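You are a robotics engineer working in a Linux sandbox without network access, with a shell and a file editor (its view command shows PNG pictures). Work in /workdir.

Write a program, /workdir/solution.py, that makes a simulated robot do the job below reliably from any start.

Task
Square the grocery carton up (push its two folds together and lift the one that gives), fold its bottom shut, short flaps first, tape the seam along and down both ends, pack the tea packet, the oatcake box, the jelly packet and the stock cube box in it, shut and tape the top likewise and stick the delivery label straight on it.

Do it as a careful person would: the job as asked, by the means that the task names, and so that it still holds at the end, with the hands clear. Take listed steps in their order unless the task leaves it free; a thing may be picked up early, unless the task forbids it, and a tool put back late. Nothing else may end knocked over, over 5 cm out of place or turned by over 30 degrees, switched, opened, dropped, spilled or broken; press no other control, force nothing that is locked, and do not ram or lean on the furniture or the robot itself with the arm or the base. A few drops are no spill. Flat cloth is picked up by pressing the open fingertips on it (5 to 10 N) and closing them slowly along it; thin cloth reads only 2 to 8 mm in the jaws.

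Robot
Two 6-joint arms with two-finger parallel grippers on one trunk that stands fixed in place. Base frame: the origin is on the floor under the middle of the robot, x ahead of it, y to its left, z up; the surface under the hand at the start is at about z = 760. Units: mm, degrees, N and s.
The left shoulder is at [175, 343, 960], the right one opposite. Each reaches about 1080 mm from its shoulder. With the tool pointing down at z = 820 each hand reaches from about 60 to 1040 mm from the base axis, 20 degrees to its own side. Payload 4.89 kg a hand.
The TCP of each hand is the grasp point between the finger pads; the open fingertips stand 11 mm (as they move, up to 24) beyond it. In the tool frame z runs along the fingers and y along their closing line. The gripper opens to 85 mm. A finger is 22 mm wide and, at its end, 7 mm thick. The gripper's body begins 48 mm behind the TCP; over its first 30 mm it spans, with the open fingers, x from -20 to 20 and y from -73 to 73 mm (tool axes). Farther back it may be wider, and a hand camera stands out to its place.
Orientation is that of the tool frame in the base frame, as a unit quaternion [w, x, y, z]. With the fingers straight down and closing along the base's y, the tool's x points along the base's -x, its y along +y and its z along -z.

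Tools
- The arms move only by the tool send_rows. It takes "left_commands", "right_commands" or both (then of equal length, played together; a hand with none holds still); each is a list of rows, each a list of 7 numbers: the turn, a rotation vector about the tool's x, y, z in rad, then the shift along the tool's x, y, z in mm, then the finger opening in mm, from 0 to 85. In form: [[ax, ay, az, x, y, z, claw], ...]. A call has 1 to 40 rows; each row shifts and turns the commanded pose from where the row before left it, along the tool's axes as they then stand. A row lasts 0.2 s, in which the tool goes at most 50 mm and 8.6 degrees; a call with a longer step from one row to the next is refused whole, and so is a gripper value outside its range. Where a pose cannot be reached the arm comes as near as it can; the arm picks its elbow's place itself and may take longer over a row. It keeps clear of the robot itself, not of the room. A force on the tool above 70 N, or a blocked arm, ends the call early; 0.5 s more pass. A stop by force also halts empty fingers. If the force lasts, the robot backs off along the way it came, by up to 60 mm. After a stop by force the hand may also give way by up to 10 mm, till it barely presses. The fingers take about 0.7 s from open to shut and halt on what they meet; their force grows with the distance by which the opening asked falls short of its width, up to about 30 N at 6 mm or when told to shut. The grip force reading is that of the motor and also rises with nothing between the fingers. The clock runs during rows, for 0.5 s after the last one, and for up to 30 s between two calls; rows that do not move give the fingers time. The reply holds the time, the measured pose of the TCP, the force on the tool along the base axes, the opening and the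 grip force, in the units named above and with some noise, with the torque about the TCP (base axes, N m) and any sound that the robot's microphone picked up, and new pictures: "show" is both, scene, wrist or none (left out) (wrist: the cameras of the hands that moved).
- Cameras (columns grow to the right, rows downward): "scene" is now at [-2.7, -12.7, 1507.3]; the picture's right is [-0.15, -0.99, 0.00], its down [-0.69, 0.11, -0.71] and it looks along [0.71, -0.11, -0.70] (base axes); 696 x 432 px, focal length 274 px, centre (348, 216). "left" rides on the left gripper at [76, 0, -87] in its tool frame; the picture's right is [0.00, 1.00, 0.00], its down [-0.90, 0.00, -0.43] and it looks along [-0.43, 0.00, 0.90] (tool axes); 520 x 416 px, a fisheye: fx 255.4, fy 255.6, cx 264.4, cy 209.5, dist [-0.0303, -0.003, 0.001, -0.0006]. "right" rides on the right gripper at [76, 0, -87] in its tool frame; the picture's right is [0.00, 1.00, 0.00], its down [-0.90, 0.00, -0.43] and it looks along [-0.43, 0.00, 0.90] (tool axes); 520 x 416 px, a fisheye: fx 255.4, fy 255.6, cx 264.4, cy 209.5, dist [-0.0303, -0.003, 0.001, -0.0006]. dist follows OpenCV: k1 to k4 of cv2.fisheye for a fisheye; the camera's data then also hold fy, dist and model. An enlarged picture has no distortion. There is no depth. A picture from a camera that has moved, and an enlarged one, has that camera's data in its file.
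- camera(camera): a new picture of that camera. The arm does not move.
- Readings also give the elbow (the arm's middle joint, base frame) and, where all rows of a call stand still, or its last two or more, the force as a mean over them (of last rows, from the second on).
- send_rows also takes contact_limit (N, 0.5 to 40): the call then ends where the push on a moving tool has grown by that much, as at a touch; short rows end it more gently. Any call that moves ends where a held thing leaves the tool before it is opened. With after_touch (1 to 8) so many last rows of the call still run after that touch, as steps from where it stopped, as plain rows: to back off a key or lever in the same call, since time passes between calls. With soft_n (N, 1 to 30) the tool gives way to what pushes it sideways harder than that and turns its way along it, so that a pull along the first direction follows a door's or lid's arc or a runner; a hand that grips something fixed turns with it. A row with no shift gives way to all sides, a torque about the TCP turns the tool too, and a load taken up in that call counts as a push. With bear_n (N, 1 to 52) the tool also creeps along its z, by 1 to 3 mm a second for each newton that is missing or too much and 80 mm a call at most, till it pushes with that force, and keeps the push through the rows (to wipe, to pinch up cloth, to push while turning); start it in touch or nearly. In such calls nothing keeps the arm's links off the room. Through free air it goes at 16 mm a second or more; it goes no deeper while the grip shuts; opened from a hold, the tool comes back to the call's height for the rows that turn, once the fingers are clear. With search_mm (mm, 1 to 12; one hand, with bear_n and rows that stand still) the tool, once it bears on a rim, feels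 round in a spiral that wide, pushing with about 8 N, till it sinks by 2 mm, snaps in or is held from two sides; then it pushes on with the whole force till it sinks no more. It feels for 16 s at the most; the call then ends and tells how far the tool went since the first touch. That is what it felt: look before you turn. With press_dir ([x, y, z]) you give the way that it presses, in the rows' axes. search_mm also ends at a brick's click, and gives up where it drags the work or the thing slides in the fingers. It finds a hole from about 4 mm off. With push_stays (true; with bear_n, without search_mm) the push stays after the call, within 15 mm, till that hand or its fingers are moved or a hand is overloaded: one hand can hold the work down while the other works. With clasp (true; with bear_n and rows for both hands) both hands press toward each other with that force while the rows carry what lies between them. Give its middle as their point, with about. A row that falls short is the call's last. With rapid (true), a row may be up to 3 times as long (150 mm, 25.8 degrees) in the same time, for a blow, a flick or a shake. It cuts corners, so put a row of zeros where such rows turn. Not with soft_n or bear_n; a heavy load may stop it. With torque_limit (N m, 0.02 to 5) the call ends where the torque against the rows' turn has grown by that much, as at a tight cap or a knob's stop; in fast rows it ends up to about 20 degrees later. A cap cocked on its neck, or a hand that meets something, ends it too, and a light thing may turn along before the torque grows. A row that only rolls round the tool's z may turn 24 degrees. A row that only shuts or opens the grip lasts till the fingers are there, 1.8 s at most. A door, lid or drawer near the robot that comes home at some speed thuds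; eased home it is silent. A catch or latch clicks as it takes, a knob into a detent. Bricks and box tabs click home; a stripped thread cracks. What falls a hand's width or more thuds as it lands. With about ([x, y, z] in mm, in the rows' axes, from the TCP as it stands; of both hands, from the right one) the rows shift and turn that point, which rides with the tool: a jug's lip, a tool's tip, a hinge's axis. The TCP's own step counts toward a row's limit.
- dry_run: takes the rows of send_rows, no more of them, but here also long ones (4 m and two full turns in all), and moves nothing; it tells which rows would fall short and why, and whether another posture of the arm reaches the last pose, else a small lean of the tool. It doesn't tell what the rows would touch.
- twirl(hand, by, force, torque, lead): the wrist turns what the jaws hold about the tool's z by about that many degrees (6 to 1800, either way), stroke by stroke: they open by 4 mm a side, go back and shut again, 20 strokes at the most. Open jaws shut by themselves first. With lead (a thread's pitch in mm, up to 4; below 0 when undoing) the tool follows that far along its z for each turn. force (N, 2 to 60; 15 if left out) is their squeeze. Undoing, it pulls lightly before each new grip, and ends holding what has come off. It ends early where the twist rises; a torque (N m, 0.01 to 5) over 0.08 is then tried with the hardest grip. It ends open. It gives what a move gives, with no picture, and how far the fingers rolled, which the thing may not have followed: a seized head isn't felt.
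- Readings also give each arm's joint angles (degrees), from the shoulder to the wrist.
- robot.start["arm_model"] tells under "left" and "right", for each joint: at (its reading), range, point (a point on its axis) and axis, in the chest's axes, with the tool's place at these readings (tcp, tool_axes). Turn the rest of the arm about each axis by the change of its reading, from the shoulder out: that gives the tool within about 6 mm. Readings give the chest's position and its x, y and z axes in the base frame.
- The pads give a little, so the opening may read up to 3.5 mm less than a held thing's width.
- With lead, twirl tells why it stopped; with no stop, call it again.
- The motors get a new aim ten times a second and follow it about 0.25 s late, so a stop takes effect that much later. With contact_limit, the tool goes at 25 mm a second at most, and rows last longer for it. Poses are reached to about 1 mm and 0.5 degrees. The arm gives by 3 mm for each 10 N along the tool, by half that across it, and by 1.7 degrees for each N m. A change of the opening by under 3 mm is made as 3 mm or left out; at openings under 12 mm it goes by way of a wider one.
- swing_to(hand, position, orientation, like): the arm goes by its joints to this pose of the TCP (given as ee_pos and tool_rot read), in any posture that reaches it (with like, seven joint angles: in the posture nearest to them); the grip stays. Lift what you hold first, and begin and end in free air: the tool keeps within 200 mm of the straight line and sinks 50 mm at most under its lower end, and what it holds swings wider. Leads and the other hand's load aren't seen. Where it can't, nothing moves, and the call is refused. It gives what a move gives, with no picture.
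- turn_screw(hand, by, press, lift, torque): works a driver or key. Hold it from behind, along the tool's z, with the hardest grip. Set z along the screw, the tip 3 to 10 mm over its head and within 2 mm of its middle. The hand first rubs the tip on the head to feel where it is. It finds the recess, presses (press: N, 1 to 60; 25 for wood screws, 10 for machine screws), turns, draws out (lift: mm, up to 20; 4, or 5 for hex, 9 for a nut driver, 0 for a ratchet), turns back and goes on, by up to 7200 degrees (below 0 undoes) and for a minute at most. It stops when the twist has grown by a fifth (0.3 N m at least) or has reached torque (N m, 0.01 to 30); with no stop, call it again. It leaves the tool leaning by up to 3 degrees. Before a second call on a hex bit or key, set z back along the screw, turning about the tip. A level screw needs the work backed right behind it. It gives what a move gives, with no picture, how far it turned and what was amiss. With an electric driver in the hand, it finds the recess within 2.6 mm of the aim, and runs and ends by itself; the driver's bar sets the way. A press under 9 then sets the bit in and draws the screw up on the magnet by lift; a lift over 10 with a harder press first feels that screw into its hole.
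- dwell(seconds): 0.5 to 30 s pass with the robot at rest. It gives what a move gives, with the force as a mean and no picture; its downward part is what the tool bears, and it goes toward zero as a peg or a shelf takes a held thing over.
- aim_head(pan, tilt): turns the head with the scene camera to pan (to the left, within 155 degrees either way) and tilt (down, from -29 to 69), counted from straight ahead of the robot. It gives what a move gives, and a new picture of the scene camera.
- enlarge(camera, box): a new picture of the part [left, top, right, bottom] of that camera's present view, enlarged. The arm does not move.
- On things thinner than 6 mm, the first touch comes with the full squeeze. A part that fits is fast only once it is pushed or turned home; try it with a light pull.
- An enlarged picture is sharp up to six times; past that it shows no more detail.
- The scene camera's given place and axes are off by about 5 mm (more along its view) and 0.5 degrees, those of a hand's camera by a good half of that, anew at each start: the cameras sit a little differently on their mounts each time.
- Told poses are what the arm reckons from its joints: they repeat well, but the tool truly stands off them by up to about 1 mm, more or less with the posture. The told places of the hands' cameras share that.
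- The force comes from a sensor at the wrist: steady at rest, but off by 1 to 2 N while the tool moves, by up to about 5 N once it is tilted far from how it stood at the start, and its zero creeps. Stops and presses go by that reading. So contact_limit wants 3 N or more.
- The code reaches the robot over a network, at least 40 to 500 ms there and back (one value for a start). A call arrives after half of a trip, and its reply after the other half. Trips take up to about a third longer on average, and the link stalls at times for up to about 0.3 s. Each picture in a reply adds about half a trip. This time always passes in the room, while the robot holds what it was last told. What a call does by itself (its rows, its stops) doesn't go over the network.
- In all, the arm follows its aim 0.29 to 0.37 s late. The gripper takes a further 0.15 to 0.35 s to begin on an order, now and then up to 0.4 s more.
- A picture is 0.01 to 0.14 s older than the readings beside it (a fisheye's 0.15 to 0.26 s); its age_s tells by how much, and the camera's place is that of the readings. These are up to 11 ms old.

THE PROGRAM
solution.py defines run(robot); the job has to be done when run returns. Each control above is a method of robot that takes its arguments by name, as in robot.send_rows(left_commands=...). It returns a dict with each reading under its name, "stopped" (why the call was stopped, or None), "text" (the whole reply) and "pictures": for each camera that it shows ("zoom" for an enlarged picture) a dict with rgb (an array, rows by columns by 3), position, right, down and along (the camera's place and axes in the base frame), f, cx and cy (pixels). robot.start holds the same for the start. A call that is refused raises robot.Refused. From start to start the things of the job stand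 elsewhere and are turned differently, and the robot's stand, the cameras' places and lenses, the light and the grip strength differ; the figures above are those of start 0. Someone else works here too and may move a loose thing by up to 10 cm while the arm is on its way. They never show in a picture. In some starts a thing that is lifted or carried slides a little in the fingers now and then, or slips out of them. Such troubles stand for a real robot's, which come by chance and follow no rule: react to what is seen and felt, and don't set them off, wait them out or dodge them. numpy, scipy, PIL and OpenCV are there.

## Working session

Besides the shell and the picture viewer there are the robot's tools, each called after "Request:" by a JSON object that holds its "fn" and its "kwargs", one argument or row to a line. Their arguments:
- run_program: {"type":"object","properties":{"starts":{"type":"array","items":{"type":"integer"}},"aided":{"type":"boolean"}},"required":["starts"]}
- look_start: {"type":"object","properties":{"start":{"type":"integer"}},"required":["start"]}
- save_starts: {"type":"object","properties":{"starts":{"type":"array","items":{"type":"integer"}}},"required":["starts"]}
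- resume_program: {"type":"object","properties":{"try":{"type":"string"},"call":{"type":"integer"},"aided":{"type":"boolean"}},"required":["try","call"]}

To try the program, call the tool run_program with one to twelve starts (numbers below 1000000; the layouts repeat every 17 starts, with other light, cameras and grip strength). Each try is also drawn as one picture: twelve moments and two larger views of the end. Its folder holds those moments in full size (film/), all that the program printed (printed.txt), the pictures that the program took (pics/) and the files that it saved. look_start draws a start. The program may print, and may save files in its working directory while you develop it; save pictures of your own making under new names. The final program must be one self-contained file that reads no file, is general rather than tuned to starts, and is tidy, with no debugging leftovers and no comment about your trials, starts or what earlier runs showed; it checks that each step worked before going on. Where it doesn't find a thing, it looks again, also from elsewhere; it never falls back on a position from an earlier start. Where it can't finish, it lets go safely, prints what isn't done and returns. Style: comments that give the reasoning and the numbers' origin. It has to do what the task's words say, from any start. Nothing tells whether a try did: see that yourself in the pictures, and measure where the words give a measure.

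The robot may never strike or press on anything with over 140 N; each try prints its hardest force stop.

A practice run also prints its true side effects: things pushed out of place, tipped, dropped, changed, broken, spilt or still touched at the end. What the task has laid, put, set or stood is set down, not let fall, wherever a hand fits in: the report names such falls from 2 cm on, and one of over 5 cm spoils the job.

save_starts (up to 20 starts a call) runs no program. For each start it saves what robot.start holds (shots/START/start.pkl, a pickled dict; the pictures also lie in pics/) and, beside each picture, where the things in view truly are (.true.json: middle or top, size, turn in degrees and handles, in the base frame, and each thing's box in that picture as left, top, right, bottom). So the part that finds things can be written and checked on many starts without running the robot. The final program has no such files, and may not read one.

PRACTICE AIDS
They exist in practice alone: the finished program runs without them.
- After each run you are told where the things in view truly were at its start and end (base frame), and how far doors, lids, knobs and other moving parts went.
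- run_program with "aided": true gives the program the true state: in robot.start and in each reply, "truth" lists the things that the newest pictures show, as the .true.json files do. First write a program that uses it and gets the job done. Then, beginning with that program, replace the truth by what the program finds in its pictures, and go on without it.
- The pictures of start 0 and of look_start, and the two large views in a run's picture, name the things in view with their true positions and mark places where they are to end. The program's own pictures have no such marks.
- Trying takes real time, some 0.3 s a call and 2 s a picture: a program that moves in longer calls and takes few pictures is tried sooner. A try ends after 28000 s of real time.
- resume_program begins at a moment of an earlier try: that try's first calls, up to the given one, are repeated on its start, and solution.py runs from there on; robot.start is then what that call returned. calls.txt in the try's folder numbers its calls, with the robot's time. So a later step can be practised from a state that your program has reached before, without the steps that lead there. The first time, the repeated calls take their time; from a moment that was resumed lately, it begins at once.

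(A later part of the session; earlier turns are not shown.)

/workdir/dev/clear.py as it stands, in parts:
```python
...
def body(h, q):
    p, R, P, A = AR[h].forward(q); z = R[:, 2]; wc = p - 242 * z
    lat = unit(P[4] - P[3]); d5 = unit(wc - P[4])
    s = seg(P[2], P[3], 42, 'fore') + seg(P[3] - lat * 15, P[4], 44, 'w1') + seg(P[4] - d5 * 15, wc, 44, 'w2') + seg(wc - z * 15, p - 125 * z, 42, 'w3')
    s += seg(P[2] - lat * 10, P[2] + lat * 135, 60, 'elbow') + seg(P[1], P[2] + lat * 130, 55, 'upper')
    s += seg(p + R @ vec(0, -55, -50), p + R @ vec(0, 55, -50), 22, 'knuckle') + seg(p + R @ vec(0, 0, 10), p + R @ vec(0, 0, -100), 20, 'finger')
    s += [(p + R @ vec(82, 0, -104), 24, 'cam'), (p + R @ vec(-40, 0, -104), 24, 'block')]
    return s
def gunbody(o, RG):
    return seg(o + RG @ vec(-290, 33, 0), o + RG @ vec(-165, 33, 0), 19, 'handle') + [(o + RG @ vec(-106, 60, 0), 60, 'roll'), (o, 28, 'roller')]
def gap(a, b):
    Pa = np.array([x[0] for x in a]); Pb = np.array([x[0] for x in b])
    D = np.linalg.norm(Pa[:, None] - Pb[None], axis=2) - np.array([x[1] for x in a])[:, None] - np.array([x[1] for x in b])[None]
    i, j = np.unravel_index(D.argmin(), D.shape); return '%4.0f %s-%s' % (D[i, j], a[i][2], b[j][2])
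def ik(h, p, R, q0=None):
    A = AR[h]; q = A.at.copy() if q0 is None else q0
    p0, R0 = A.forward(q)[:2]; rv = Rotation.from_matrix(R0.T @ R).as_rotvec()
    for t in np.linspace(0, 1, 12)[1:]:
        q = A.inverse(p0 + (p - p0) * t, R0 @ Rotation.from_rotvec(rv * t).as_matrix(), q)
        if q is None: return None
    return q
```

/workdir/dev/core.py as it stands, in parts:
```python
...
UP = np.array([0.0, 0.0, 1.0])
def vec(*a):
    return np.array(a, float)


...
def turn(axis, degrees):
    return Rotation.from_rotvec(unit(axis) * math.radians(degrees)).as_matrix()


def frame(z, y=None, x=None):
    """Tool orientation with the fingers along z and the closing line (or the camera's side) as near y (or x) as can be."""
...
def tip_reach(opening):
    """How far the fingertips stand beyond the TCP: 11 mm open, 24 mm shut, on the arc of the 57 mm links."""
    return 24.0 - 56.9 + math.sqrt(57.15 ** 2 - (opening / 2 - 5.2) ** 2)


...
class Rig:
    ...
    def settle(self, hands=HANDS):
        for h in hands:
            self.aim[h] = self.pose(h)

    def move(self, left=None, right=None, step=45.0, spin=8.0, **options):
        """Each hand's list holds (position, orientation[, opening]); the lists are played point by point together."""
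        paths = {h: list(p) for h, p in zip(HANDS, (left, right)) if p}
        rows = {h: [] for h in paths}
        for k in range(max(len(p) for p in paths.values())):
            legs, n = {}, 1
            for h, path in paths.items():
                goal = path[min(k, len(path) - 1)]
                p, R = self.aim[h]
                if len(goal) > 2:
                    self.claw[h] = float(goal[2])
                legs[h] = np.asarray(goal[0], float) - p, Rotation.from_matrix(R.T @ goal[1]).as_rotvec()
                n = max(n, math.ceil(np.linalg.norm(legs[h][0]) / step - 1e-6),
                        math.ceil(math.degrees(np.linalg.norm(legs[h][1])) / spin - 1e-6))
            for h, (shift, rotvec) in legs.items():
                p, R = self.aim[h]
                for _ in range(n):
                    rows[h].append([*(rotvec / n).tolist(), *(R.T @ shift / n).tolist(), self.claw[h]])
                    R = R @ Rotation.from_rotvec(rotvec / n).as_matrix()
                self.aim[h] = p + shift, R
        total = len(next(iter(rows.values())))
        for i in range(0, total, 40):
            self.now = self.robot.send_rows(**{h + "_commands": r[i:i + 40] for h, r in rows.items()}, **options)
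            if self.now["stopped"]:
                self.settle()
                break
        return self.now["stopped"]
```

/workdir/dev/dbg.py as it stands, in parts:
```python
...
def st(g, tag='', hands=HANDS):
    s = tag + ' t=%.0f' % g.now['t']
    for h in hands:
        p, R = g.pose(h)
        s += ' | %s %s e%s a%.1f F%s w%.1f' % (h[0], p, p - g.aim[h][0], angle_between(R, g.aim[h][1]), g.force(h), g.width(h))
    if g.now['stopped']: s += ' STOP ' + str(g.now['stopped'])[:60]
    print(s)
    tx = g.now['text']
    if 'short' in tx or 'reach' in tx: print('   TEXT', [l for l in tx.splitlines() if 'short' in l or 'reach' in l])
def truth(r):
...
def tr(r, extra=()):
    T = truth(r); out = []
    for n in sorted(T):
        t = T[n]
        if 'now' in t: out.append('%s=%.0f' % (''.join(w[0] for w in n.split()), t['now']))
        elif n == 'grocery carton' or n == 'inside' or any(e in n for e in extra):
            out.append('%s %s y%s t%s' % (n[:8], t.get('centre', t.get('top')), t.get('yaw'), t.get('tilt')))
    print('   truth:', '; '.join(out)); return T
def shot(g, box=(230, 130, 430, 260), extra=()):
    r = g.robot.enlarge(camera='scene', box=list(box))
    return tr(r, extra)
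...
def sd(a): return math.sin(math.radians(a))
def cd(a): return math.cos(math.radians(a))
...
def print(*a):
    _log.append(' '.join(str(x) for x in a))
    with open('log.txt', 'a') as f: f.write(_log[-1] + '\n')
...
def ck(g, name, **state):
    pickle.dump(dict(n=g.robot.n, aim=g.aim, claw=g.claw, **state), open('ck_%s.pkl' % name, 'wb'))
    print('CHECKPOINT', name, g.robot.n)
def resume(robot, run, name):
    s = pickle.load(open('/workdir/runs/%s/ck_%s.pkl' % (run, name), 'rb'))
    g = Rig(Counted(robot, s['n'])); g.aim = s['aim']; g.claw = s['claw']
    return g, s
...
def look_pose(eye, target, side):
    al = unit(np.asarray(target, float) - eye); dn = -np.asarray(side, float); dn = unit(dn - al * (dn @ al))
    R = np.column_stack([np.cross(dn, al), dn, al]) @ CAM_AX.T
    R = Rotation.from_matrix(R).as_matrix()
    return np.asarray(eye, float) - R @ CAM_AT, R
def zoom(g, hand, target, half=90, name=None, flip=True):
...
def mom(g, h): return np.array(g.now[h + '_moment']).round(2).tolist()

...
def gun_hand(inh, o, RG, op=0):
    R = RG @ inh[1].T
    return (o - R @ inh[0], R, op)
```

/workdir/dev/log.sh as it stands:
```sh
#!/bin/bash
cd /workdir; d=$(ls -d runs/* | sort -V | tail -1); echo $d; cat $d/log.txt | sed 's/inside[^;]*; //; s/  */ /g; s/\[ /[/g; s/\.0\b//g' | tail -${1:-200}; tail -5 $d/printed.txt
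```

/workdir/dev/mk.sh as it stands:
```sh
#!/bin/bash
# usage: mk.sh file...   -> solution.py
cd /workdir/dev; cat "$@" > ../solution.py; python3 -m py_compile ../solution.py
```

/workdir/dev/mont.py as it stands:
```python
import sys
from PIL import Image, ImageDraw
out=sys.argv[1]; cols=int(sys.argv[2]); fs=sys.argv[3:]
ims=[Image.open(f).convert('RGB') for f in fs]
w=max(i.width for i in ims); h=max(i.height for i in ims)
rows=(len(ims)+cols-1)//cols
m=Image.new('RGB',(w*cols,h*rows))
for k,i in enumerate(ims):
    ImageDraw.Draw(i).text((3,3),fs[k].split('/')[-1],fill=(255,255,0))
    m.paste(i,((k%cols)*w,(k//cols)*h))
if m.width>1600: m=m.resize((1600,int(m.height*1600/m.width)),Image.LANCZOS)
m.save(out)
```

```bash
cd /workdir; dev/log.sh; ls runs/028_start0 runs/028_start0/pics; cat runs/028_start0/printed.txt | tail -30; cat shots/0/pics/*scene.true.json | head -c 6000
```

```text
runs/028_start0
left off t=277 | l [719.6 21.8 989.7] e[0. 0. 0.] a0 F[0.9 0.4 1.4] w65.9 | r [726.1 -132.2 1138.4] e[0. 0. 0.] a0 F[-1.6 -1.6 -1.9] w22 STOP stopped in row 4 (left hand): the held thing left the tool; 
 truth: bbf=90; bw=92; fbf=90; ftf=1; grocery [640, -79, 896] y-84 t90; lbf=96; ltf=0; lw=88; rbf=96
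view t=279 | l [611.2 235.3 940.3] e[-0.8 -0.2 -1. ] a0.2 F[0.4 -0.7 4.2] w65.9 | r [726.3 -132. 1138.6] e[0.2 0.2 0.2] a0.2 F[-1.2 -1.9 -3.4] w22
top-50 t=282 | l [612.1 235.9 940.6] e[0.1 0.4 -0.7] a0.2 F[0.5 -0.8 3.8] w65.9 | r [720.4 -72.6 1138.8] e[-0.3 -0. 2.1] a0.5 F[-2.4 -2.8 5. ] w22
[0.48, 0.23, 0.28]
top-110 t=284 | l [612.1 235.8 940.6] e[0.1 0.3 -0.7] a0.2 F[0.6 -0.5 3.8] w65.9 | r [714.7 -12.9 1138.9] e[0.3 0. 2.2] a0.4 F[-1.5 -2.9 6. ] w22
[0.47, 0.04, 0.18]
 truth: bbf=90; bw=92; fbf=90; grocery [640, -79, 896] y-84 t90; lbf=96; ltf=0; lw=88; rbf=96
CHECKPOINT a 178
corner t=298 | l [612.3 235.9 940.4] e[0.3 0.4 -0.9] a0.1 F[0.9 -0.7 4.1] w65.9 | r [693.1 188.4 1081.1] e[-0.1 -0.3 -1.1] a0.1 F[-1.6 -2. -4.6] w22
[0.36, 0, 0.25]
 truth: bbf=90; bw=92; fbf=90; ftf=1; grocery [640, -80, 896] y-84 t90; lbf=96; ltf=0; lw=88
down t=301 | l [612.3 235.9 940.4] e[0.3 0.4 -0.9] a0.1 F[0.6 -0.6 4. ] w65.9 | r [693.6 190.1 1024.4] e[0.6 -0.6 -1.4] a0.2 F[-1.1 -2. -4.4] w22
 truth: bbf=90; bw=92; fbf=90; ftf=1; grocery [640, -81, 896] y-84 t90; lbf=96; ltf=0; lw=88
CHECKPOINT b 183
tilt t=304 | l [612.3 235.9 940.4] e[0.3 0.4 -0.9] a0.1 F[0.9 -0.6 3.8] w65.9 | r [697. 157.3 1050.9] e[0.5 -0.3 -1.2] a0.4 F[-1.3 -1.8 -4.3] w22
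 truth: bbf=90; bw=92; fbf=90; grocery [640, -82, 896] y-84 t90; lbf=96; ltf=0; lw=88; rbf=96
tilt t=307 | l [612.3 235.9 940.4] e[0.3 0.4 -0.9] a0.1 F[0.5 -0.5 3.9] w65.9 | r [701.8 117.9 1070.1] e[1.2 -0.6 -1.1] a0.4 F[-1. -1.7 -4.1] w22
 truth: bbf=90; bw=92; fbf=90; grocery [641, -89, 896] y-84 t90; lbf=96; ltf=0; lw=88; rbf=96
off t=309 | l [612.2 235.9 940.5] e[0.2 0.4 -0.8] a0.2 F[0.4 -0.2 4. ] w65.9 | r [698.7 142.2 1070.3] e[0.6 -0.2 -0.9] a0.5 F[-1.6 -2.2 -3.6] w22
 truth: bbf=90; bw=92; fbf=90; grocery [641, -89, 896] y-84 t90; lbf=96; ltf=0; lw=88; rbf=96
off t=311 | l [612.3 235.9 940.4] e[0.3 0.4 -0.9] a0.1 F[0.7 -0.3 3.7] w65.9 | r [694. 181.4 1100.5] e[0.1 -0.8 -0.7] a0.5 F[-1.3 -2.3 -3.9] w22
 truth: bbf=90; bw=92; fbf=90; ftf=1; grocery [641, -89, 896] y-84 t90; lbf=96; ltf=0; lw=88
runs/028_start0:
calls.txt
ck_a.pkl
ck_b.pkl
film
film.png
log.txt
pics
printed.txt
solution.py
z0.png
z1.png
z2.png
z3.png
z4.png
z5.png

runs/028_start0/pics:
211_left.json
211_left.png
215_zoom.json
215_zoom.png
219_zoom.json
219_zoom.png
223_zoom.json
223_zoom.png
225_zoom.json
225_zoom.png
227_zoom.json
227_zoom.png
229_zoom.json
229_zoom.png
232_zoom.json
232_zoom.png
234_zoom.json
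234_zoom.png
{"time_s": 0.0, "things": [{"name": "tea packet", "centre": [640.0, 247.0, 784.0], "size": [110.0, 52.0, 40.0], "yaw": -88.0, "tilt": 0, "foot_top_z": [764.0, 804.0], "box": [220, 233, 258, 257]}, {"name": "grocery carton inside", "top": [706.0, 19.0, 848.0], "size": [228.0, 158.0], "yaw": -96.0}, {"name": "oatcake box", "centre": [719.0, 247.0, 784.0], "size": [115.0, 50.0, 40.0], "yaw": -92.0, "tilt": 0, "foot_top_z": [764.0, 804.0], "box": [223, 218, 261, 237]}, {"name": "jelly packet", "centre": [798.0, 246.0, 778.0], "size": [85.0, 54.0, 28.0], "yaw": -89.0, "tilt": 0, "foot_top_z": [764.0, 792.0], "box": [232, 206, 258, 220]}, {"name": "stock cube box", "centre": [877.0, 245.0, 777.0], "size": [75.0, 48.0, 26.0], "yaw": -93.0, "tilt": 0, "foot_top_z": [764.0, 790.0], "box": [236, 194, 258, 207]}, {"name": "delivery label", "centre": [674.0, -557.0, 835.0], "size": [76.0, 114.0, 0.0], "yaw": -94.0, "tilt": 0, "foot_top_z": [834.0, 836.0], "box": [447, 192, 478, 214]}, {"name": "grocery carton right bottom flap", "centre": [641.0, -180.0, 765.0], "handles": [[609.0, -150.0, 764.0]], "moves": "turns", "axis": [0.1, 0.99, -0.03], "pivot": [684.0, -184.0, 765.0], "now": -0.0, "shut_open": [90.0, 0.0]}, {"name": "grocery carton back bottom flap", "centre": [640.0, -145.0, 772.0], "handles": [[602.0, -180.0, 772.0]], "moves": "turns", "axis": [-0.1, -1.0, 0.0], "pivot": [683.0, -149.0, 772.0], "now": 0.0, "shut_open": [90.0, 0.0], "box": [321, 223, 388, 245]}, {"name": "grocery carton back wall", "centre": [734.0, -154.0, 772.0], "moves": "turns", "axis": [-1.0, 0.1, 0.0], "pivot": [722.0, -274.0, 770.0], "now": 178.0, "shut_open": [90.0, 0.0], "box": [320, 205, 385, 227]}, {"name": "red tape gun", "centre": [758.0, -397.0, 789.0], "size": [307.0, 125.0, 58.0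], "yaw": -1.0, "tilt": 0, "foot_top_z": [760.0, 818.0], "handles": [[664.0, -414.0, 789.0]], "box": [392, 176, 432, 232]}, {"name": "grocery carton back top flap", "centre": [827.0, -163.0, 772.0], "handles": [[862.0, -167.0, 772.0]], "moves": "turns", "axis": [0.1, 1.0, 0.0], "pivot": [784.0, -159.0, 772.0], "now": 0.0, "shut_open": [90.0, 0.0], "box": [321, 191, 380, 207]}, {"name": "label feeder", "centre": [700.0, -559.0, 797.0], "size": [120.0, 118.0, 75.0], "yaw": -94.0, "tilt": 0, "foot_top_z": [760.0, 835.0], "box": [435, 188, 480, 222]}, {"name": "grocery carton front bottom flap", "centre": [657.0, 24.0, 762.0], "handles": [[626.0, 66.0, 762.0]], "moves": "turns", "axis": [0.1, 1.0, 0.0], "pivot": [700.0, 20.0, 762.0], "now": 0.0, "shut_open": [90.0, 0.0], "box": [272, 228, 339, 249]}, {"name": "grocery carton left bottom flap", "centre": [664.0, 59.0, 769.0], "handles": [[627.0, 35.0, 770.0]], "moves": "turns", "axis": [-0.1, -0.99, 0.03], "pivot": [707.0, 55.0, 769.0], "now": 0.0, "shut_open": [90.0, 0.0], "box": [271, 225, 319, 247]}, {"name": "grocery carton left wall", "centre": [754.0, 50.0, 769.0], "moves": "turns", "axis": [-1.0, 0.1, 0.0], "pivot": [746.0, -35.0, 770.0], "now": 2.0, "shut_open": [90.0, 0.0], "box": [274, 208, 320, 229]}]}
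```

```bash
cd /workdir/dev; cat > e15.py <<'EOF'

def run(robot):
    g, s = resume(robot, '028_start0', 'a'); inh = s['inh']
    U = turn(UP, -84) @ vec(1, 0, 0); V = np.cross(UP, U); c = vec(727.3, -73, 0); top = 948.25
    P = lambda u, v, z: c + U * u + V * v + UP * z
    def G(u, z, h):
        a = -UP * cd(h) + U * sd(h); cc = -V
        return gun_hand(inh, P(u, 0, z), np.column_stack([a, np.cross(cc, a), cc]))
    B = (280, 140, 400, 230)
    def snd():
        t = [l for l in g.now['text'].splitlines() if 'sound' in l.lower() or 'heard' in l.lower()]
        if t: print('   SOUND', t)
    g.move(left=[(vec(560, 150, 1050), frame(-UP, x=-V))]); st(g)
    g.move(right=[G(-110, top + 9.5, h) for h in np.linspace(-5, 58, 10)]); st(g, 'tilted'); print(mom(g, 'right'))
    RH = frame(-UP, x=-V)
    H = lambda z, u=35, v=0: (P(u, v, z + tip_reach(40)), RH, 40)
    g.move(left=[(vec(520, -100, 1000), RH, 40), H(top + 25), H(top + 25)], step=20); st(g, 'over'); shot(g, (250, 100, 450, 250))
    g.move(left=[H(top - 6)] * 3, step=4); st(g, 'hold')
    def arc(a):
        r = 12.5 - np.interp(a, [0, 30, 90], [3, -1, 0])
        return G(-123 - r * sd(a), top - 2 + r * cd(a), 58)
    g.move(right=[arc(a) for a in np.linspace(0, 90, 10)], step=4); st(g, 'corner'); print(mom(g, 'right'))
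    g.move(right=[G(-132, top - 8, 58)] * 2, step=4); st(g, 'press'); print(mom(g, 'right'))
    g.move(right=[G(-132, top - 60, 58)], step=4); st(g, 'down'); print(mom(g, 'right')); shot(g, B)
    ck(g, 'a', inh=inh)
    for h in (48, 40, 32, 24):
        d = max(12.5, 28.7 * cd(112.5 - (90 - h)))
        g.move(right=[G(-119.5 - d, top - 60, h)], step=4); st(g, 'tilt%d' % h); print(mom(g, 'right')); snd()
    print(g.now['text'])
    g.move(right=[G(-170, top - 70, 24)], step=4); st(g, 'off'); snd(); shot(g, B)
    p, R = g.aim['left']
    g.move(left=[(p + UP * 20, R), (p + UP * 40 - V * 200, R)], step=20); st(g)
    g.move(left=[(vec(520, 200, 1000), RH, 40), look_pose(vec(560, 330, 900), P(-123, 0, 930), -UP)]); st(g, 'view')
    tr(zoom(g, 'left', P(-123, 0, 910), 70, 'z0'))
EOF
./mk.sh core.py dbg.py e15.py
```

```text
(no output)
```

Request:
{"fn": "resume_program", "kwargs": {
  "try": "runs/028_start0",
  "call": 178,
  "aided": true
}}

```text
start 0: the program ran to its end; ended at 316 s after 18 calls; force stops 0; side effects: gb gun is still touched; picture: runs/029_start0/film.png
truly, at the start (base frame, mm): tea packet middle [640.0, 247.0, 784.0], turned -88.0 degrees; grocery carton inside top [706.0, 19.0, 848.0], turned -96.0 degrees; oatcake box middle [719.0, 247.0, 784.0], turned -92.0 degrees; jelly packet middle [798.0, 246.0, 778.0], turned -89.0 degrees; stock cube box middle [877.0, 245.0, 777.0], turned -93.0 degrees; delivery label middle [674.0, -557.0, 835.0], turned -94.0 degrees; grocery carton right bottom flap middle [641.0, -180.0, 765.0], turned to -0.0 degrees (shut 90.0, open 0.0); grocery carton back bottom flap middle [640.0, -145.0, 772.0], turned to 0.0 degrees (shut 90.0, open 0.0); grocery carton back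 wall middle [734.0, -154.0, 772.0], turned to 178.0 degrees (shut 90.0, open 0.0); red tape gun middle [758.0, -397.0, 789.0], turned -1.0 degrees; grocery carton back top flap middle [827.0, -163.0, 772.0], turned to 0.0 degrees (shut 90.0, open 0.0); label feeder middle [700.0, -559.0, 797.0], turned -94.0 degrees; grocery carton front bottom flap middle [657.0, 24.0, 762.0], turned to 0.0 degrees (shut 90.0, open 0.0); grocery carton left bottom flap middle [664.0, 59.0, 769.0], turned to 0.0 degrees (shut 90.0, open 0.0); grocery carton left wall middle [754.0, 50.0, 769.0], turned to 2.0 degrees (shut 90.0, open 0.0)
truly, at the end (base frame, mm): grocery carton middle [638.0, -80.0, 896.0], turned -84.0 degrees; tea packet middle [640.0, 247.0, 784.0], turned -88.0 degrees; grocery carton inside top [725.0, -71.0, 941.0], turned -84.0 degrees; oatcake box middle [719.0, 247.0, 784.0], turned -93.0 degrees; jelly packet middle [798.0, 246.0, 778.0], turned -89.0 degrees; stock cube box middle [877.0, 245.0, 777.0], turned -93.0 degrees; delivery label middle [674.0, -557.0, 835.0], turned -94.0 degrees; red tape gun middle [717.0, 17.0, 1102.0], turned 104.0 degrees; grocery carton left bottom flap middle [716.0, 4.0, 939.0], turned to 95.9 degrees (shut 90.0, open 0.0); grocery carton front bottom flap middle [681.0, -76.0, 947.0], turned to 90.4 degrees (shut 90.0, open 0.0); grocery carton back bottom flap middle [769.0, -73.0, 947.0], turned to 90.4 degrees (shut 90.0, open 0.0); grocery carton left wall middle [713.0, 47.0, 896.0], turned to 87.9 degrees (shut 90.0, open 0.0); grocery carton right bottom flap middle [734.0, -153.0, 939.0], turned to 95.9 degrees (shut 90.0, open 0.0); grocery carton back wall middle [812.0, -69.0, 896.0], turned to 92.1 degrees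 (shut 90.0, open 0.0); grocery carton right wall middle [737.0, -196.0, 896.0], turned to 87.9 degrees (shut 90.0, open 0.0); grocery carton left top flap middle [713.0, 47.0, 807.0], turned to 0.0 degrees (shut 90.0, open 0.0)
truly, parts that move: grocery carton right bottom flap turns from 90 (shut) to 0 (open) degrees: -0 at the start, -0 to 95.9 on the way, 95.9 at the end; grocery carton back bottom flap turns from 90 (shut) to 0 (open) degrees: 0 at the start, 0 to 90.4 on the way, 90.4 at the end; grocery carton back wall turns from 90 (shut) to 0 (open) degrees: 178 at the start, 92.1 to 178 on the way, 92.1 at the end; grocery carton back top flap turns from 90 (shut) to 0 (open) degrees: 0 at the start, 0 to 0 on the way, 0 at the end; grocery carton front bottom flap turns from 90 (shut) to 0 (open) degrees: 0 at the start, 0 to 90.4 on the way, 90.4 at the end; grocery carton left bottom flap turns from 90 (shut) to 0 (open) degrees: 0 at the start, 0 to 95.9 on the way, 95.9 at the end; grocery carton left wall turns from 90 (shut) to 0 (open) degrees: 2 at the start, 2 to 87.9 on the way, 87.9 at the end; grocery carton left top flap turns from 90 (shut) to 0 (open) degrees: 0 at the start, 0 to 0 on the way, 0 at the end
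```

```bash
cd /workdir; dev/log.sh
```

```text
runs/029_start0
 t=288 | l [559.3 150.3 1049.7] e[-0.7 0.3 -0.3] a0.2 F[-0.2 -0.2 0.1] w65.9 | r [713.9 -12.6 1138.8] e[-0.5 0.3 2.1] a0.5 F[-1.2 -2.3 6.3] w22
tilted t=290 | l [557.7 156.6 1043.6] e[-2.3 6.6 -6.4] a1.5 F[-8. 22.3 -12.7] w64.8 | r [705. 87.2 1137.5] e[10.2 -86.3 54.3] a30 F[6.9 -25. 13.2] w22
 TEXT ['right hand out of reach, approached as far as the arm can: row 6 (row 6: the arm would meet the other arm; short by 4 mm and 1 degrees)']
[0.08, 1.82, 3.15]
over t=291 | l [559.1 155.8 1045.1] e[-171.9 263.6 49.5] a1.1 F[-5.4 18.3 -9.6] w38.4 | r [704.6 89.5 1136.7] e[9.8 -84. 53.5] a29.1 F[4.7 -20.9 8.9] w22
 TEXT ['left hand out of reach, approached as far as the arm can: row 1 (row 1: the arm would meet the other arm; short by 20 mm and 0 degrees)']
 truth: bbf=90; bw=92; fbf=90; ftf=1; grocery [640, -80, 896] y-84 t90; lbf=96; ltf=0; lw=88; rbf=96
hold t=294 | l [560.3 152.4 1021.3] e[-170.7 260.2 56.7] a2.2 F[-1.7 8.7 5.9] w40.1 | r [703.7 92.3 1134.5] e[8.9 -81.2 51.3] a28.2 F[0.2 -10.9 -1.3] w22
corner t=295 | l [560.9 153. 1021.3] e[-170.1 260.8 56.7] a2.9 F[-1.7 12.1 6.3] w40.1 | r [704.3 97. 1134.7] e[12.1 -101.9 63. ] a28.5 F[0.9 -15.1 -5.9] w22
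 TEXT ['right hand out of reach, approached as far as the arm can: row 3 (row 3: the arm would meet the other arm; short by 3 mm and 0 degrees)']
[0, -0.74, 2.05]
press t=296 | l [560.4 153.3 1020.5] e[-170.6 261.1 55.9] a2.9 F[-2.7 12.2 4.4] w40.1 | r [703.6 97.6 1134.3] e[11.1 -97.8 68.6] a28.5 F[1.4 -13.5 4.4] w22
[-0.19, -0.55, 2.05]
down t=297 | l [560.4 153.3 1020.6] e[-170.6 261.1 56. ] a2.9 F[-2.6 12.4 4.5] w40.1 | r [703.6 97.5 1134.3] e[11.1 -97.9 120.6] a28.5 F[1.3 -13.3 4.3] w22
 TEXT ['right hand out of reach, approached as far as the arm can: row 1 (row 1: the arm would meet the other arm; short by 4 mm and 0 degrees)']
[-0.18, -0.58, 2.03]
 truth: bbf=90; bw=92; fbf=90; ftf=1; grocery [640, -80, 896] y-84 t90; lbf=96; ltf=0; lw=88; rbf=96
CHECKPOINT a 187
tilt48 t=300 | l [559.8 150.4 1018.4] e[-171.2 258.2 53.8] a0.1 F[0.1 -0.2 0.5] w40.1 | r [705.4 68.3 1142.4] e[10.4 -103.3 106.5] a28.1 F[-0.5 -2.2 7.5] w22
[-0.18, -0.22, 0.24]
tilt40 t=302 | l [559.8 150.4 1018.4] e[-171.2 258.2 53.8] a0.1 F[-0.2 -0.2 0.3] w40.1 | r [707.5 43.5 1145.6] e[10.3 -107.3 95.2] a28.7 F[-1.3 -2.6 8.6] w22
[-0.02, 0.02, 0.19]
tilt32 t=304 | l [559.9 150.4 1018.4] e[-171.1 258.2 53.8] a0.1 F[-0.1 -0.7 0.3] w40.1 | r [710.8 20.7 1143.8] e[11.5 -110.2 82. ] a29.2 F[-1.7 -2.2 5.9] w22
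[0.28, 0.2, 0.18]
tilt24 t=306 | l [560.1 150.4 1018.3] e[-170.9 258.2 53.7] a0.1 F[-0.1 -0.6 0.1] w40.1 | r [713.6 -2.1 1138. ] e[12. -111.4 68.2] a29.5 F[-1. -1.1 -1.4] w22
[0.34, 0.2, 0.22]
t: 305.6
left_ee_pos: [560.1, 150.4, 1018.3]
left_tool_rot: [0, -0.053, 0.999, 0.001]
left_ft_force: [-0.1, -0.6, 0.1]
left_moment: [0.07, -0.02, 0.01]
left_width: 40.1
left_grip_force: 0.1
left_joint angles: [14.7, 10.6, 0, 96.8, 107.4, 90.1, 20.7]
left_elbow: [133.9, 393.2, 1377.9]
right_ee_pos: [713.6, -2.1, 1138]
right_tool_rot: [0.651, -0.007, 0.756, 0.069]
right_ft_force: [-1, -1.1, -1.4]
right_moment: [0.34, 0.2, 0.22]
right_width: 22
right_grip_force: 29.6
right_joint angles: [29.6, 32.9, 0, 95.4, 209.4, 112.7, 9]
right_elbow: [257.1, -299.9, 1316.9]
right joints allow a turn about the tool's z of: [160, -180]
chest position: [-0.1, 0.1, 960.1]
chest axes: [[1, 0, -0.0001], [0, 1, 0], [0.0001, 0, 1]]
head pan, tilt: [-8.6, 44.5]
off t=308 | l [560.1 150.4 1018.3] e[-170.9 258.2 53.7] a0.1 F[-0.3 0.1 0.3] w40.1 | r [709.7 29.6 1144.6] e[11.3 -110.2 84.8] a29 F[-1.2 -2. -3.6] w22
 truth: bbf=90; bw=92; fbf=90; ftf=2; grocery [638, -80, 896] y-84 t90; lbf=96; ltf=0; lw=88; rbf=96; rw=88
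 t=311 | l [360.7 129.1 1057.6] e[-171.4 257.8 53. ] a0.2 F[-0.7 -0.5 0.2] w40.1 | r [710. 29.6 1144.5] e[11.6 -110.2 84.7] a29 F[-1.4 -2. -3.4] w22
view t=316 | l [441.2 493.1 994.2] e[-170.8 257.6 52.9] a0.2 F[1.3 -1.3 4. ] w40.1 | r [709.7 29.4 1144.8] e[11.3 -110.4 85. ] a29.1 F[-1.6 -1.7 -3.5] w22
 truth: bbf=90; bw=92; fbf=90; grocery [638, -80, 896] y-84 t90; lbf=96; ltf=0; lw=88; rbf=96; rw=88
```

```bash
cd /workdir/dev
cat > c2.py <<'EOF'
from clear import *
U = turn(UP, -84) @ vec(1, 0, 0); V = np.cross(UP, U); c = vec(727.3, -73, 0); top=948.25
P = lambda u, v, z: c + U * u + V * v + UP * z
def G(u, z, h):
    a = -UP * cd(h) + U * sd(h); RG = np.column_stack([a, np.cross(-V, a), -V]); o = P(u, 0, z)
    return o, RG, o + RG @ vec(-178, 33, 5), RG @ np.diag([1., -1, -1])
ql = ik('left', vec(560,150,1050), frame(-UP, x=-V))
for h in (10,16,20,24,28):
    o,RG,p,R = G(-110, top+9.5, h); qr = ik('right', p, R); print(h, p, gap(body('left', ql), body('right', qr)))
print()
for top in (948, 864):
  for c, psi in ((vec(720,-74,0),15),(vec(720,-74,0),30),(vec(720,-30,0),30),(vec(720,-74,0),45)):
    U = turn(UP, -90+psi) @ vec(1, 0, 0); V = np.cross(UP, U)
    P = lambda u, v, z: c + U * u + V * v + UP * z
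    for name, (u, v, R) in dict(far20=(-60, 58, frame(-UP * cd(20) - V * sd(20), x=V)), far20b=(-60, 58, frame(-UP * cd(25) - V * sd(25), x=-V)), 
                 far0=(0, 58, frame(-UP * cd(20) - V * sd(20), x=-V)), side=(-40, 60, frame(-UP * cd(30) - V * sd(30), x=-U)), side0=(20, 60, frame(-UP * cd(30) - V * sd(30), x=-U))).items():
        ql = ik('left', P(u, v, top) - R[:,2]*22, R)
        if ql is None: print(top, psi, name, 'no ik'); continue
        out = []
        for gu, gz, h in ((-20,10,-5),(-110, 10, -5), (-110, 10, 30), (-136, 0, 58), (-136, -55, 55), (-136, -55, 30)):
            o, RG, p, Rt = G(gu, top + gz, h); qr = ik('right', p, Rt)
            out.append(gap(body('left', ql), gunbody(o, RG))[:4] + '/' + gap(body('left', ql), body('right', qr))[:4])
        print(top, c[1], psi, name, ql, ' '.join(out))
    print('   right', qr, ik('right', *G(136, top-58, -50)[2:]))
EOF
python3 c2.py
```

```text
10 [ 711.   34. 1139.]   21 knuckle-w3
16 [ 709.   53. 1138.]    5 knuckle-w3
20 [ 708.   66. 1136.]   -6 knuckle-w3
24 [ 706.   78. 1134.]  -17 knuckle-w3
28 [ 705.   90. 1130.]  -27 knuckle-w3

948 15 far20 no ik
948 15 far20b no ik
948 15 far0 no ik
948 15 side no ik
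948 15 side0 no ik
   right [ 38.  45.  81. 216. 122. -28.] [-16.  49. 107. 246.  59.  50.]
948 -74.0 30 far20 [  17.   54.   35.   75.   76. -135.]   26/  74  -14/  35   -3/  56   28/  96   29/ 125    4/  80
948 -74.0 30 far20b [16. 58. 28. 67. 72. 43.]   27/  57  -27/   4  -19/  69   17/  69   33/ 106    9/  82
948 30 far0 no ik
948 30 side no ik
948 30 side0 no ik
   right [ 34.  41. 103. 234.  94. -30.] [-16.  56.  89. 235.  44.  50.]
948 -30.0 30 far20 [  14.   50.   42.   77.   76. -138.]   26/  74  -14/  34   -3/  56   38/ 102   29/ 125    3/  80
948 -30.0 30 far20b [13. 53. 36. 70. 73. 40.]   27/  57  -27/   4  -19/  69   28/  83   33/ 124    9/  82
948 -30.0 30 far0 [17. 64. 16. 66. 76. 45.]  -19/   7  -25/  31   27/  71  -18/   8   23/  50    6/  70
948 -30.0 30 side [ 13.  63.  18.  58.  70. -51.]   21/  83  -30/  64   14/  89  -14/  18   30/  55   29/  80
948 30 side0 no ik
   right [ 38.  44.  97. 231.  98. -30.] [-12.  56.  89. 235.  48.  50.]
948 -74.0 45 far20 [  16.   45.   51.   87.   73. -121.]   26/  74  -14/  35   -3/  61   39/ 130   29/ 125    3/  80
948 -74.0 45 far20b [15. 47. 49. 83. 69. 57.]   27/  57  -27/   4  -19/  74   44/ 143   33/ 128    9/  82
948 -74.0 45 far0 [18. 57. 29. 77. 72. 62.]  -19/   7  -24/  31   31/  80   36/  81   69/ 117   34/ 123
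948 -74.0 45 side [ 14.  53.  39.  75.  65. -35.]   21/  83  -29/  64   14/  93   59/ 118   66/ 143   29/  96
948 45 side0 no ik
   right [ 25.  36. 114. 240.  70. -30.] [-14.  65.  66. 221.  31.  50.]
864 -74.0 15 far20 [  18.   65.   25.   73.   79. -149.]   26/  74  -14/  35   -3/  60   39/  59   29/ 107    3/  80
864 -74.0 15 far20b [17. 74.  7. 59. 77. 30.]   27/  57  -27/   4  -19/  39   11/  -4   33/  43    6/  46
864 15 far0 no ik
864 15 side no ik
864 15 side0 no ik
   right [ 39.  56.  88. 234. 114. -30.] [-16.  60. 103. 254.  59.  50.]
864 -74.0 30 far20 [  17.   55.   45.   86.   76. -135.]   26/  74  -14/  34   -3/  56   39/ 127   29/ 125    3/  80
864 -74.0 30 far20b [16. 58. 39. 79. 72. 43.]   27/  57  -27/   4  -19/  69   44/ 129   33/ 128    9/  82
864 -74.0 30 far0 [19. 68. 20. 74. 75. 48.]  -19/   7  -24/  31   30/  81   17/  60   61/ 101   30/ 110
864 -74.0 30 side [ 16.  66.  23.  68.  69. -49.]   21/  83  -29/  64   14/  90   31/  67   66/ 110   29/  96
864 30 side0 no ik
   right [ 34.  51. 102. 243.  94. -30.] [-16.  65.  85. 241.  44.  50.]
864 -30.0 30 far20 [  14.   52.   51.   88.   76. -138.]   26/  74  -14/  35   -3/  56   39/ 128   29/ 125    3/  80
864 -30.0 30 far20b [13. 55. 46. 81. 73. 40.]   27/  57  -27/   4  -19/  69   44/ 134   33/ 128    9/  82
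864 -30.0 30 far0 [17. 62. 32. 79. 76. 45.]  -19/   7  -24/  31   19/  83   47/  89   75/ 133   33/ 123
864 -30.0 30 side [ 13.  62.  33.  71.  70. -51.]   21/  83  -29/  64   14/  91   47/  91   66/ 135   29/  96
864 30 side0 no ik
   right [ 38.  53.  96. 239.  98. -30.] [-12.  65.  85. 241.  48.  50.]
864 -74.0 45 far20 [  16.   48.   59.   97.   73. -121.]   26/  74  -14/  35   -3/  61   39/ 130   29/ 125    3/  80
864 -74.0 45 far20b [15. 50. 57. 93. 69. 57.]   27/  57  -27/   4  -19/  74   44/ 143   33/ 128    9/  82
864 -74.0 45 far0 [18. 58. 40. 89. 72. 62.]  -18/   7  -25/  31   30/  80   84/ 136   75/ 178   34/ 122
864 -74.0 45 side [ 14.  55.  48.  86.  65. -35.]   21/  83  -30/  64   13/  93   58/ 145   66/ 143   29/  96
864 -74.0 45 side0 [ 16.  68.  23.  75.  64. -33.]  -22/  62   -2/  90   50/ 117   17/  78   58/ 118   66/ 135
   right [ 25.  47. 113. 250.  70. -30.] [-14.  74.  62. 226.  31.  50.]
```

```bash
cd /workdir/dev; python3 - <<'EOF'
s = open('core.py').read()
s = s.replace('''            if self.now["stopped"]:
                self.settle()
                break
        return self.now["stopped"]''', '''            if self.now["stopped"] or "out of reach" in self.now["text"]:
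                self.settle()
                return self.now["stopped"] or "out of reach"
        return None''')
open('core.py','w').write(s)
s = open('dbg.py').read()
s = s.replace("""    if 'short' in tx or 'reach' in tx: print('   TEXT', [l for l in tx.splitlines() if 'short' in l or 'reach' in l])""",
"""    odd = [l[:200] for l in tx.splitlines() if not l.startswith(('t:', 'left_', 'right_', 'chest', 'head pan', 'left joints', 'right joints', 'stopped'))]
    if odd: print('   TEXT', odd)""")
open('dbg.py','w').write(s)
EOF
cat > e16.py <<'EOF'

def run(robot):
    g, s = resume(robot, '027_start0', 'a'); inh = s['inh']
    U = turn(UP, -84) @ vec(1, 0, 0); V = np.cross(UP, U); c = vec(727.3, -73, 0); top = 948.25
    P = lambda u, v, z: c + U * u + V * v + UP * z
    def G(u, z, h):
        a = -UP * cd(h) + U * sd(h); cc = -V
        return gun_hand(inh, P(u, 0, z), np.column_stack([a, np.cross(cc, a), cc]))
    g.move(right=[G(10, top + 8, -5)])
    p, R = g.aim['left']
    g.move(left=[(p + UP * 30, R), (p + UP * 50 - U * 100, R)], step=15); st(g, 'left off')
    g.move(left=[look_pose(vec(560, 130, 1000), P(0, 0, 950), -UP)]); st(g, 'view')
    g.move(right=[G(10, top + 10, -5)]); st(g)
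    g.move(right=[G(-10, top + 10, -30), G(-10, top + 10, -40)], step=6); st(g, '40'); zoom(g, 'left', P(-10, 0, 960), 45, 'z0')
    ck(g, 'a', inh=inh)
    for i, h in enumerate((50, 56, 62, 70)):
        d = max(12.5, 28.7 * cd(112.5 - h))
        g.move(right=[G(-10, top + d - 2.5, -h)] * 2, step=4); st(g, 'tilt%d' % h, ['right']); print(mom(g, 'right'))
        zoom(g, 'left', P(-10, 0, 960), 45, 'z%d' % (i + 1))
    g.move(right=[G(-20, top + 60, -55)] * 2, step=6); st(g, 'up'); zoom(g, 'left', P(-10, 0, 970), 70, 'z5')
EOF
./mk.sh core.py dbg.py e16.py
```

```text
(no output)
```

Request:
{"fn": "resume_program", "kwargs": {
  "try": "runs/027_start0",
  "call": 171,
  "aided": true
}}

```text
start 0: the program ran to its end; ended at 297 s after 16 calls; force stops 0; side effects: gb gun is still touched; picture: runs/030_start0/film.png
truly, at the start (base frame, mm): tea packet middle [640.0, 247.0, 784.0], turned -88.0 degrees; grocery carton inside top [706.0, 19.0, 848.0], turned -96.0 degrees; oatcake box middle [719.0, 247.0, 784.0], turned -92.0 degrees; jelly packet middle [798.0, 246.0, 778.0], turned -89.0 degrees; stock cube box middle [877.0, 245.0, 777.0], turned -93.0 degrees; delivery label middle [674.0, -557.0, 835.0], turned -94.0 degrees; grocery carton right bottom flap middle [641.0, -180.0, 765.0], turned to -0.0 degrees (shut 90.0, open 0.0); grocery carton back bottom flap middle [640.0, -145.0, 772.0], turned to 0.0 degrees (shut 90.0, open 0.0); grocery carton back wall middle [734.0, -154.0, 772.0], turned to 178.0 degrees (shut 90.0, open 0.0); red tape gun middle [758.0, -397.0, 789.0], turned -1.0 degrees; grocery carton back top flap middle [827.0, -163.0, 772.0], turned to 0.0 degrees (shut 90.0, open 0.0); label feeder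 middle [700.0, -559.0, 797.0], turned -94.0 degrees; grocery carton front bottom flap middle [657.0, 24.0, 762.0], turned to 0.0 degrees (shut 90.0, open 0.0); grocery carton left bottom flap middle [664.0, 59.0, 769.0], turned to 0.0 degrees (shut 90.0, open 0.0); grocery carton left wall middle [754.0, 50.0, 769.0], turned to 2.0 degrees (shut 90.0, open 0.0)
truly, at the end (base frame, mm): grocery carton middle [628.0, -41.0, 896.0], turned -84.0 degrees; tea packet middle [640.0, 247.0, 784.0], turned -88.0 degrees; grocery carton inside top [714.0, -31.0, 941.0], turned -84.0 degrees; oatcake box middle [719.0, 247.0, 784.0], turned -93.0 degrees; jelly packet middle [798.0, 246.0, 778.0], turned -89.0 degrees; stock cube box middle [877.0, 245.0, 777.0], turned -93.0 degrees; red tape gun middle [739.0, -203.0, 1069.0], turned 100.0 degrees; grocery carton left bottom flap middle [705.0, 44.0, 939.0], turned to 95.9 degrees (shut 90.0, open 0.0); grocery carton front bottom flap middle [671.0, -36.0, 947.0], turned to 90.4 degrees (shut 90.0, open 0.0); grocery carton left wall middle [701.0, 87.0, 896.0], turned to 88.0 degrees (shut 90.0, open 0.0); grocery carton back bottom flap middle [759.0, -32.0, 947.0], turned to 90.6 degrees (shut 90.0, open 0.0); grocery carton right bottom flap middle [725.0, -113.0, 935.0], turned to 101.0 degrees (shut 90.0, open 0.0); grocery carton right wall middle [729.0, -155.0, 896.0], turned to 88.0 degrees (shut 90.0, open 0.0); grocery carton back wall middle [801.0, -27.0, 896.0], turned to 92.0 degrees (shut 90.0, open 0.0); grocery carton left top flap middle [701.0, 87.0, 807.0], turned to 0.0 degrees (shut 90.0, open 0.0); grocery carton front top flap middle [629.0, -41.0, 803.0], turned to 1.6 degrees (shut 90.0,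 open 0.0)
truly, parts that move: grocery carton right bottom flap turns from 90 (shut) to 0 (open) degrees: -0 at the start, -0 to 101 on the way, 101 at the end; grocery carton back bottom flap turns from 90 (shut) to 0 (open) degrees: 0 at the start, 0 to 90.6 on the way, 90.6 at the end; grocery carton back wall turns from 90 (shut) to 0 (open) degrees: 178 at the start, 92 to 178 on the way, 92 at the end; grocery carton back top flap turns from 90 (shut) to 0 (open) degrees: 0 at the start, 0 to 0 on the way, 0 at the end; grocery carton front bottom flap turns from 90 (shut) to 0 (open) degrees: 0 at the start, 0 to 90.4 on the way, 90.4 at the end; grocery carton left bottom flap turns from 90 (shut) to 0 (open) degrees: 0 at the start, 0 to 95.9 on the way, 95.9 at the end; grocery carton left wall turns from 90 (shut) to 0 (open) degrees: 2 at the start, 2 to 88 on the way, 88 at the end; grocery carton left top flap turns from 90 (shut) to 0 (open) degrees: 0 at the start, 0 to 0 on the way, 0 at the end
```

```bash
cd /workdir; dev/log.sh; d=$(ls -d runs/* | sort -V | tail -1); python3 dev/mont.py /tmp/m.png 3 $d/z?.png
```

```text
runs/030_start0
left off t=277 | l [719.6 21.8 989.7] e[0. 0. 0.] a0 F[0.9 0.4 1.4] w65.9 | r [726.1 -132.2 1138.4] e[0. 0. 0.] a0 F[-1.6 -1.6 -1.9] w22 STOP stopped in row 4 (left hand): the held thing left the tool; 
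view t=279 | l [633.2 41.7 1009.4] e[-0. 0.5 -0.3] a0.1 F[1.2 -1.2 3.5] w65.9 | r [726.2 -132.2 1138.6] e[0.1 0. 0.2] a0.2 F[-1.4 -2.1 -3.7] w22
 t=280 | l [633.7 41.4 1009. ] e[0.5 0.2 -0.7] a0.1 F[1.3 -0.8 3.1] w65.9 | r [726.4 -132.1 1139.3] e[-0.6 0.2 0.6] a0.2 F[-1.2 -2. -1.8] w22
40 t=284 | l [633.6 41.4 1009.1] e[0.4 0.2 -0.6] a0.1 F[1. -0.7 3.3] w65.9 | r [734.9 -206.7 1079. ] e[0.1 -0.2 1. ] a0.3 F[-1.2 -1.3 -0.4] w22
 TEXT ['heard: rip']
CHECKPOINT a 177
tilt50 t=286 | r [735.4 -229.1 1071.5] e[-1.3 -4.1 19.5] a2.2 F[-0.2 -9.9 41.4] w22
[0.73, -0.11, -0.02]
tilt56 t=288 | r [736.5 -237.1 1052.2] e[-1.1 -3.3 15.1] a2.5 F[0.1 -8.8 32.1] w24.3
[0.82, -0.41, 0.13]
tilt62 t=290 | r [738.8 -242.1 1027.6] e[0.4 -1.4 6.4] a1.4 F[-0.7 -5.1 12.5] w26.4
 TEXT ['heard: snap']
[0.75, -0.14, 0.07]
tilt70 t=292 | r [739. -251.1 1009. ] e[-0. -4.2 10.2] a2.2 F[-0.6 -11.1 19.7] w26.8
[1.43, -0.23, -0.07]
up t=296 | l [633.4 41.3 1009.2] e[0.2 0.1 -0.5] a0.2 F[1.1 -0.7 3.4] w65.9 | r [736.3 -222.3 1087.2] e[-0.1 0.2 0.4] a0.3 F[-1.2 -1.8 -3.5] w26
```

View /tmp/m.png

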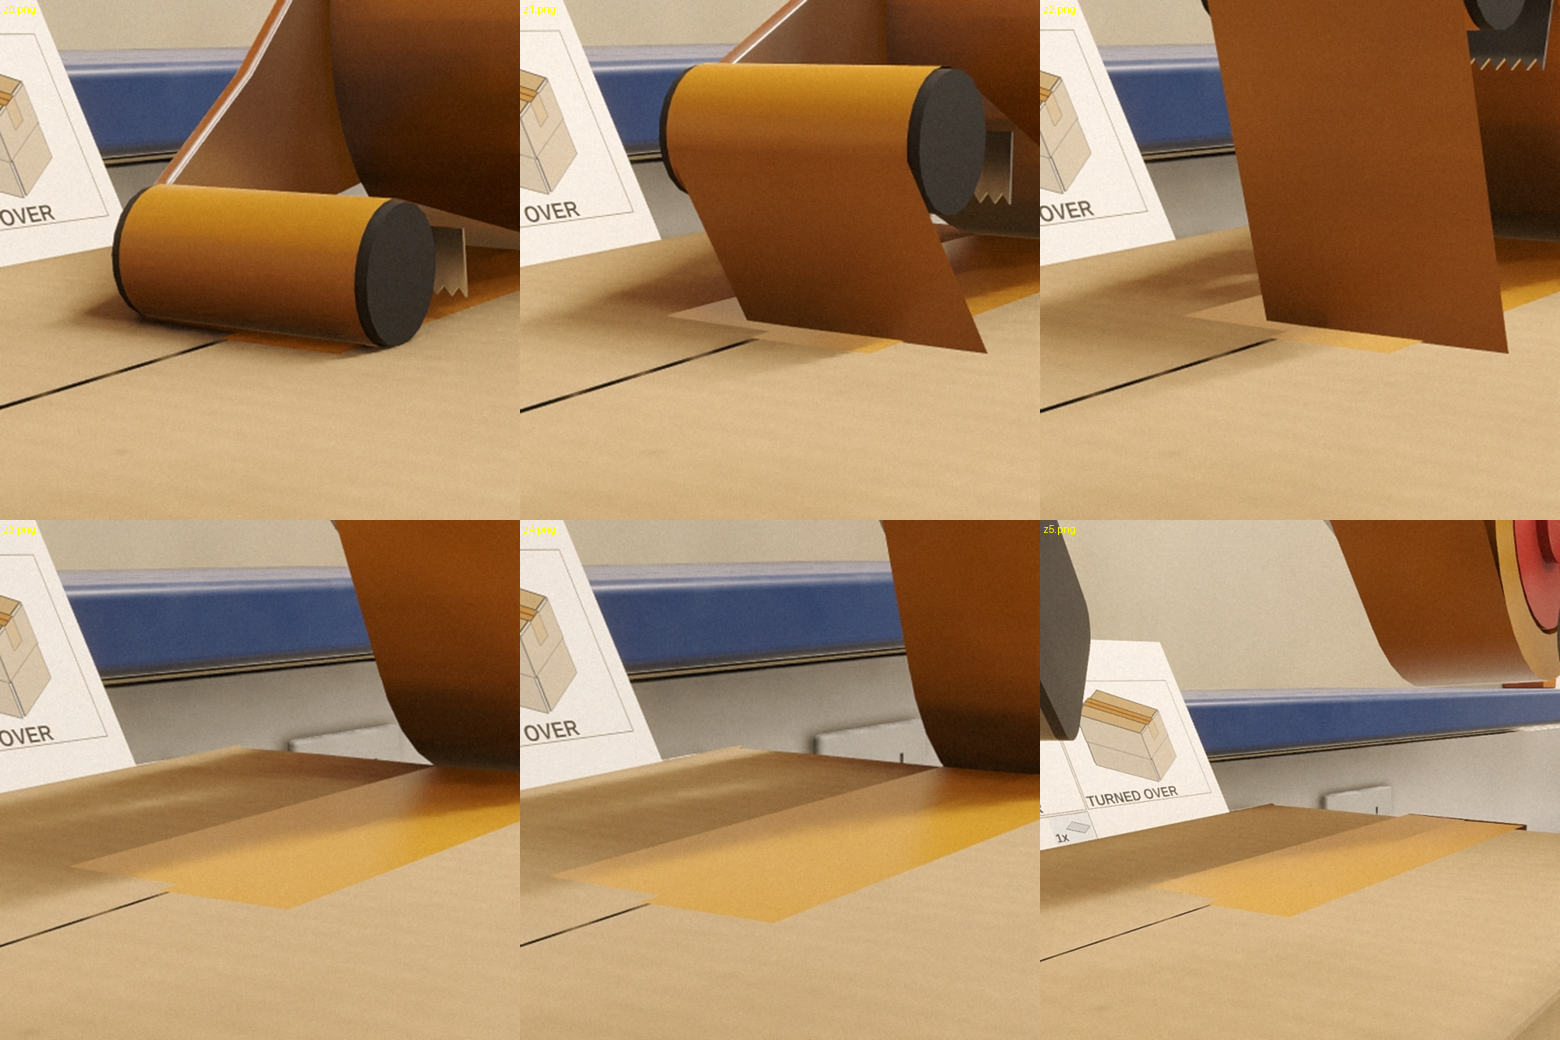

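```bash
cd /workdir/dev
cat > e17.py <<'EOF'

def run(robot):
    g, s = resume(robot, '030_start0', 'a'); inh = s['inh']
    U = turn(UP, -84) @ vec(1, 0, 0); V = np.cross(UP, U); c = vec(727.3, -73, 0); top = 948.25
    P = lambda u, v, z: c + U * u + V * v + UP * z
    def G(u, z, h):
        a = -UP * cd(h) + U * sd(h); cc = -V
        return gun_hand(inh, P(u, 0, z), np.column_stack([a, np.cross(cc, a), cc]))
    def go(tag, *ps, **kw):
        g.move(right=list(ps), **kw); st(g, tag, ['right']); return 'snap' in g.now['text']
    for z in range(20, 150, 12):
        if go('lift%d' % z, G(-10, top + z, -35)): break
    zoom(g, 'left', P(-10, 0, 1000), 110, 'z0'); shot(g)
    go('back', G(-10, top + 25, -5))
    go('press', G(-10, top + 9, -5), G(-10, top + 9, -5), step=4); zoom(g, 'left', P(-10, 0, 960), 60, 'z1')
    go('roll', G(-35, top + 9, -5), step=6); zoom(g, 'left', P(-10, 0, 960), 60, 'z2')
    for h in range(35, 100, 8):
        d = max(12.5, 122 * cd(150.5 - h) + 55) + 4
        if go('tilt%d' % h, G(-35, top + d, -h)): break
    zoom(g, 'left', P(-10, 0, 1000), 110, 'z3'); shot(g)
EOF
./mk.sh core.py dbg.py e17.py
```

```text
(no output)
```

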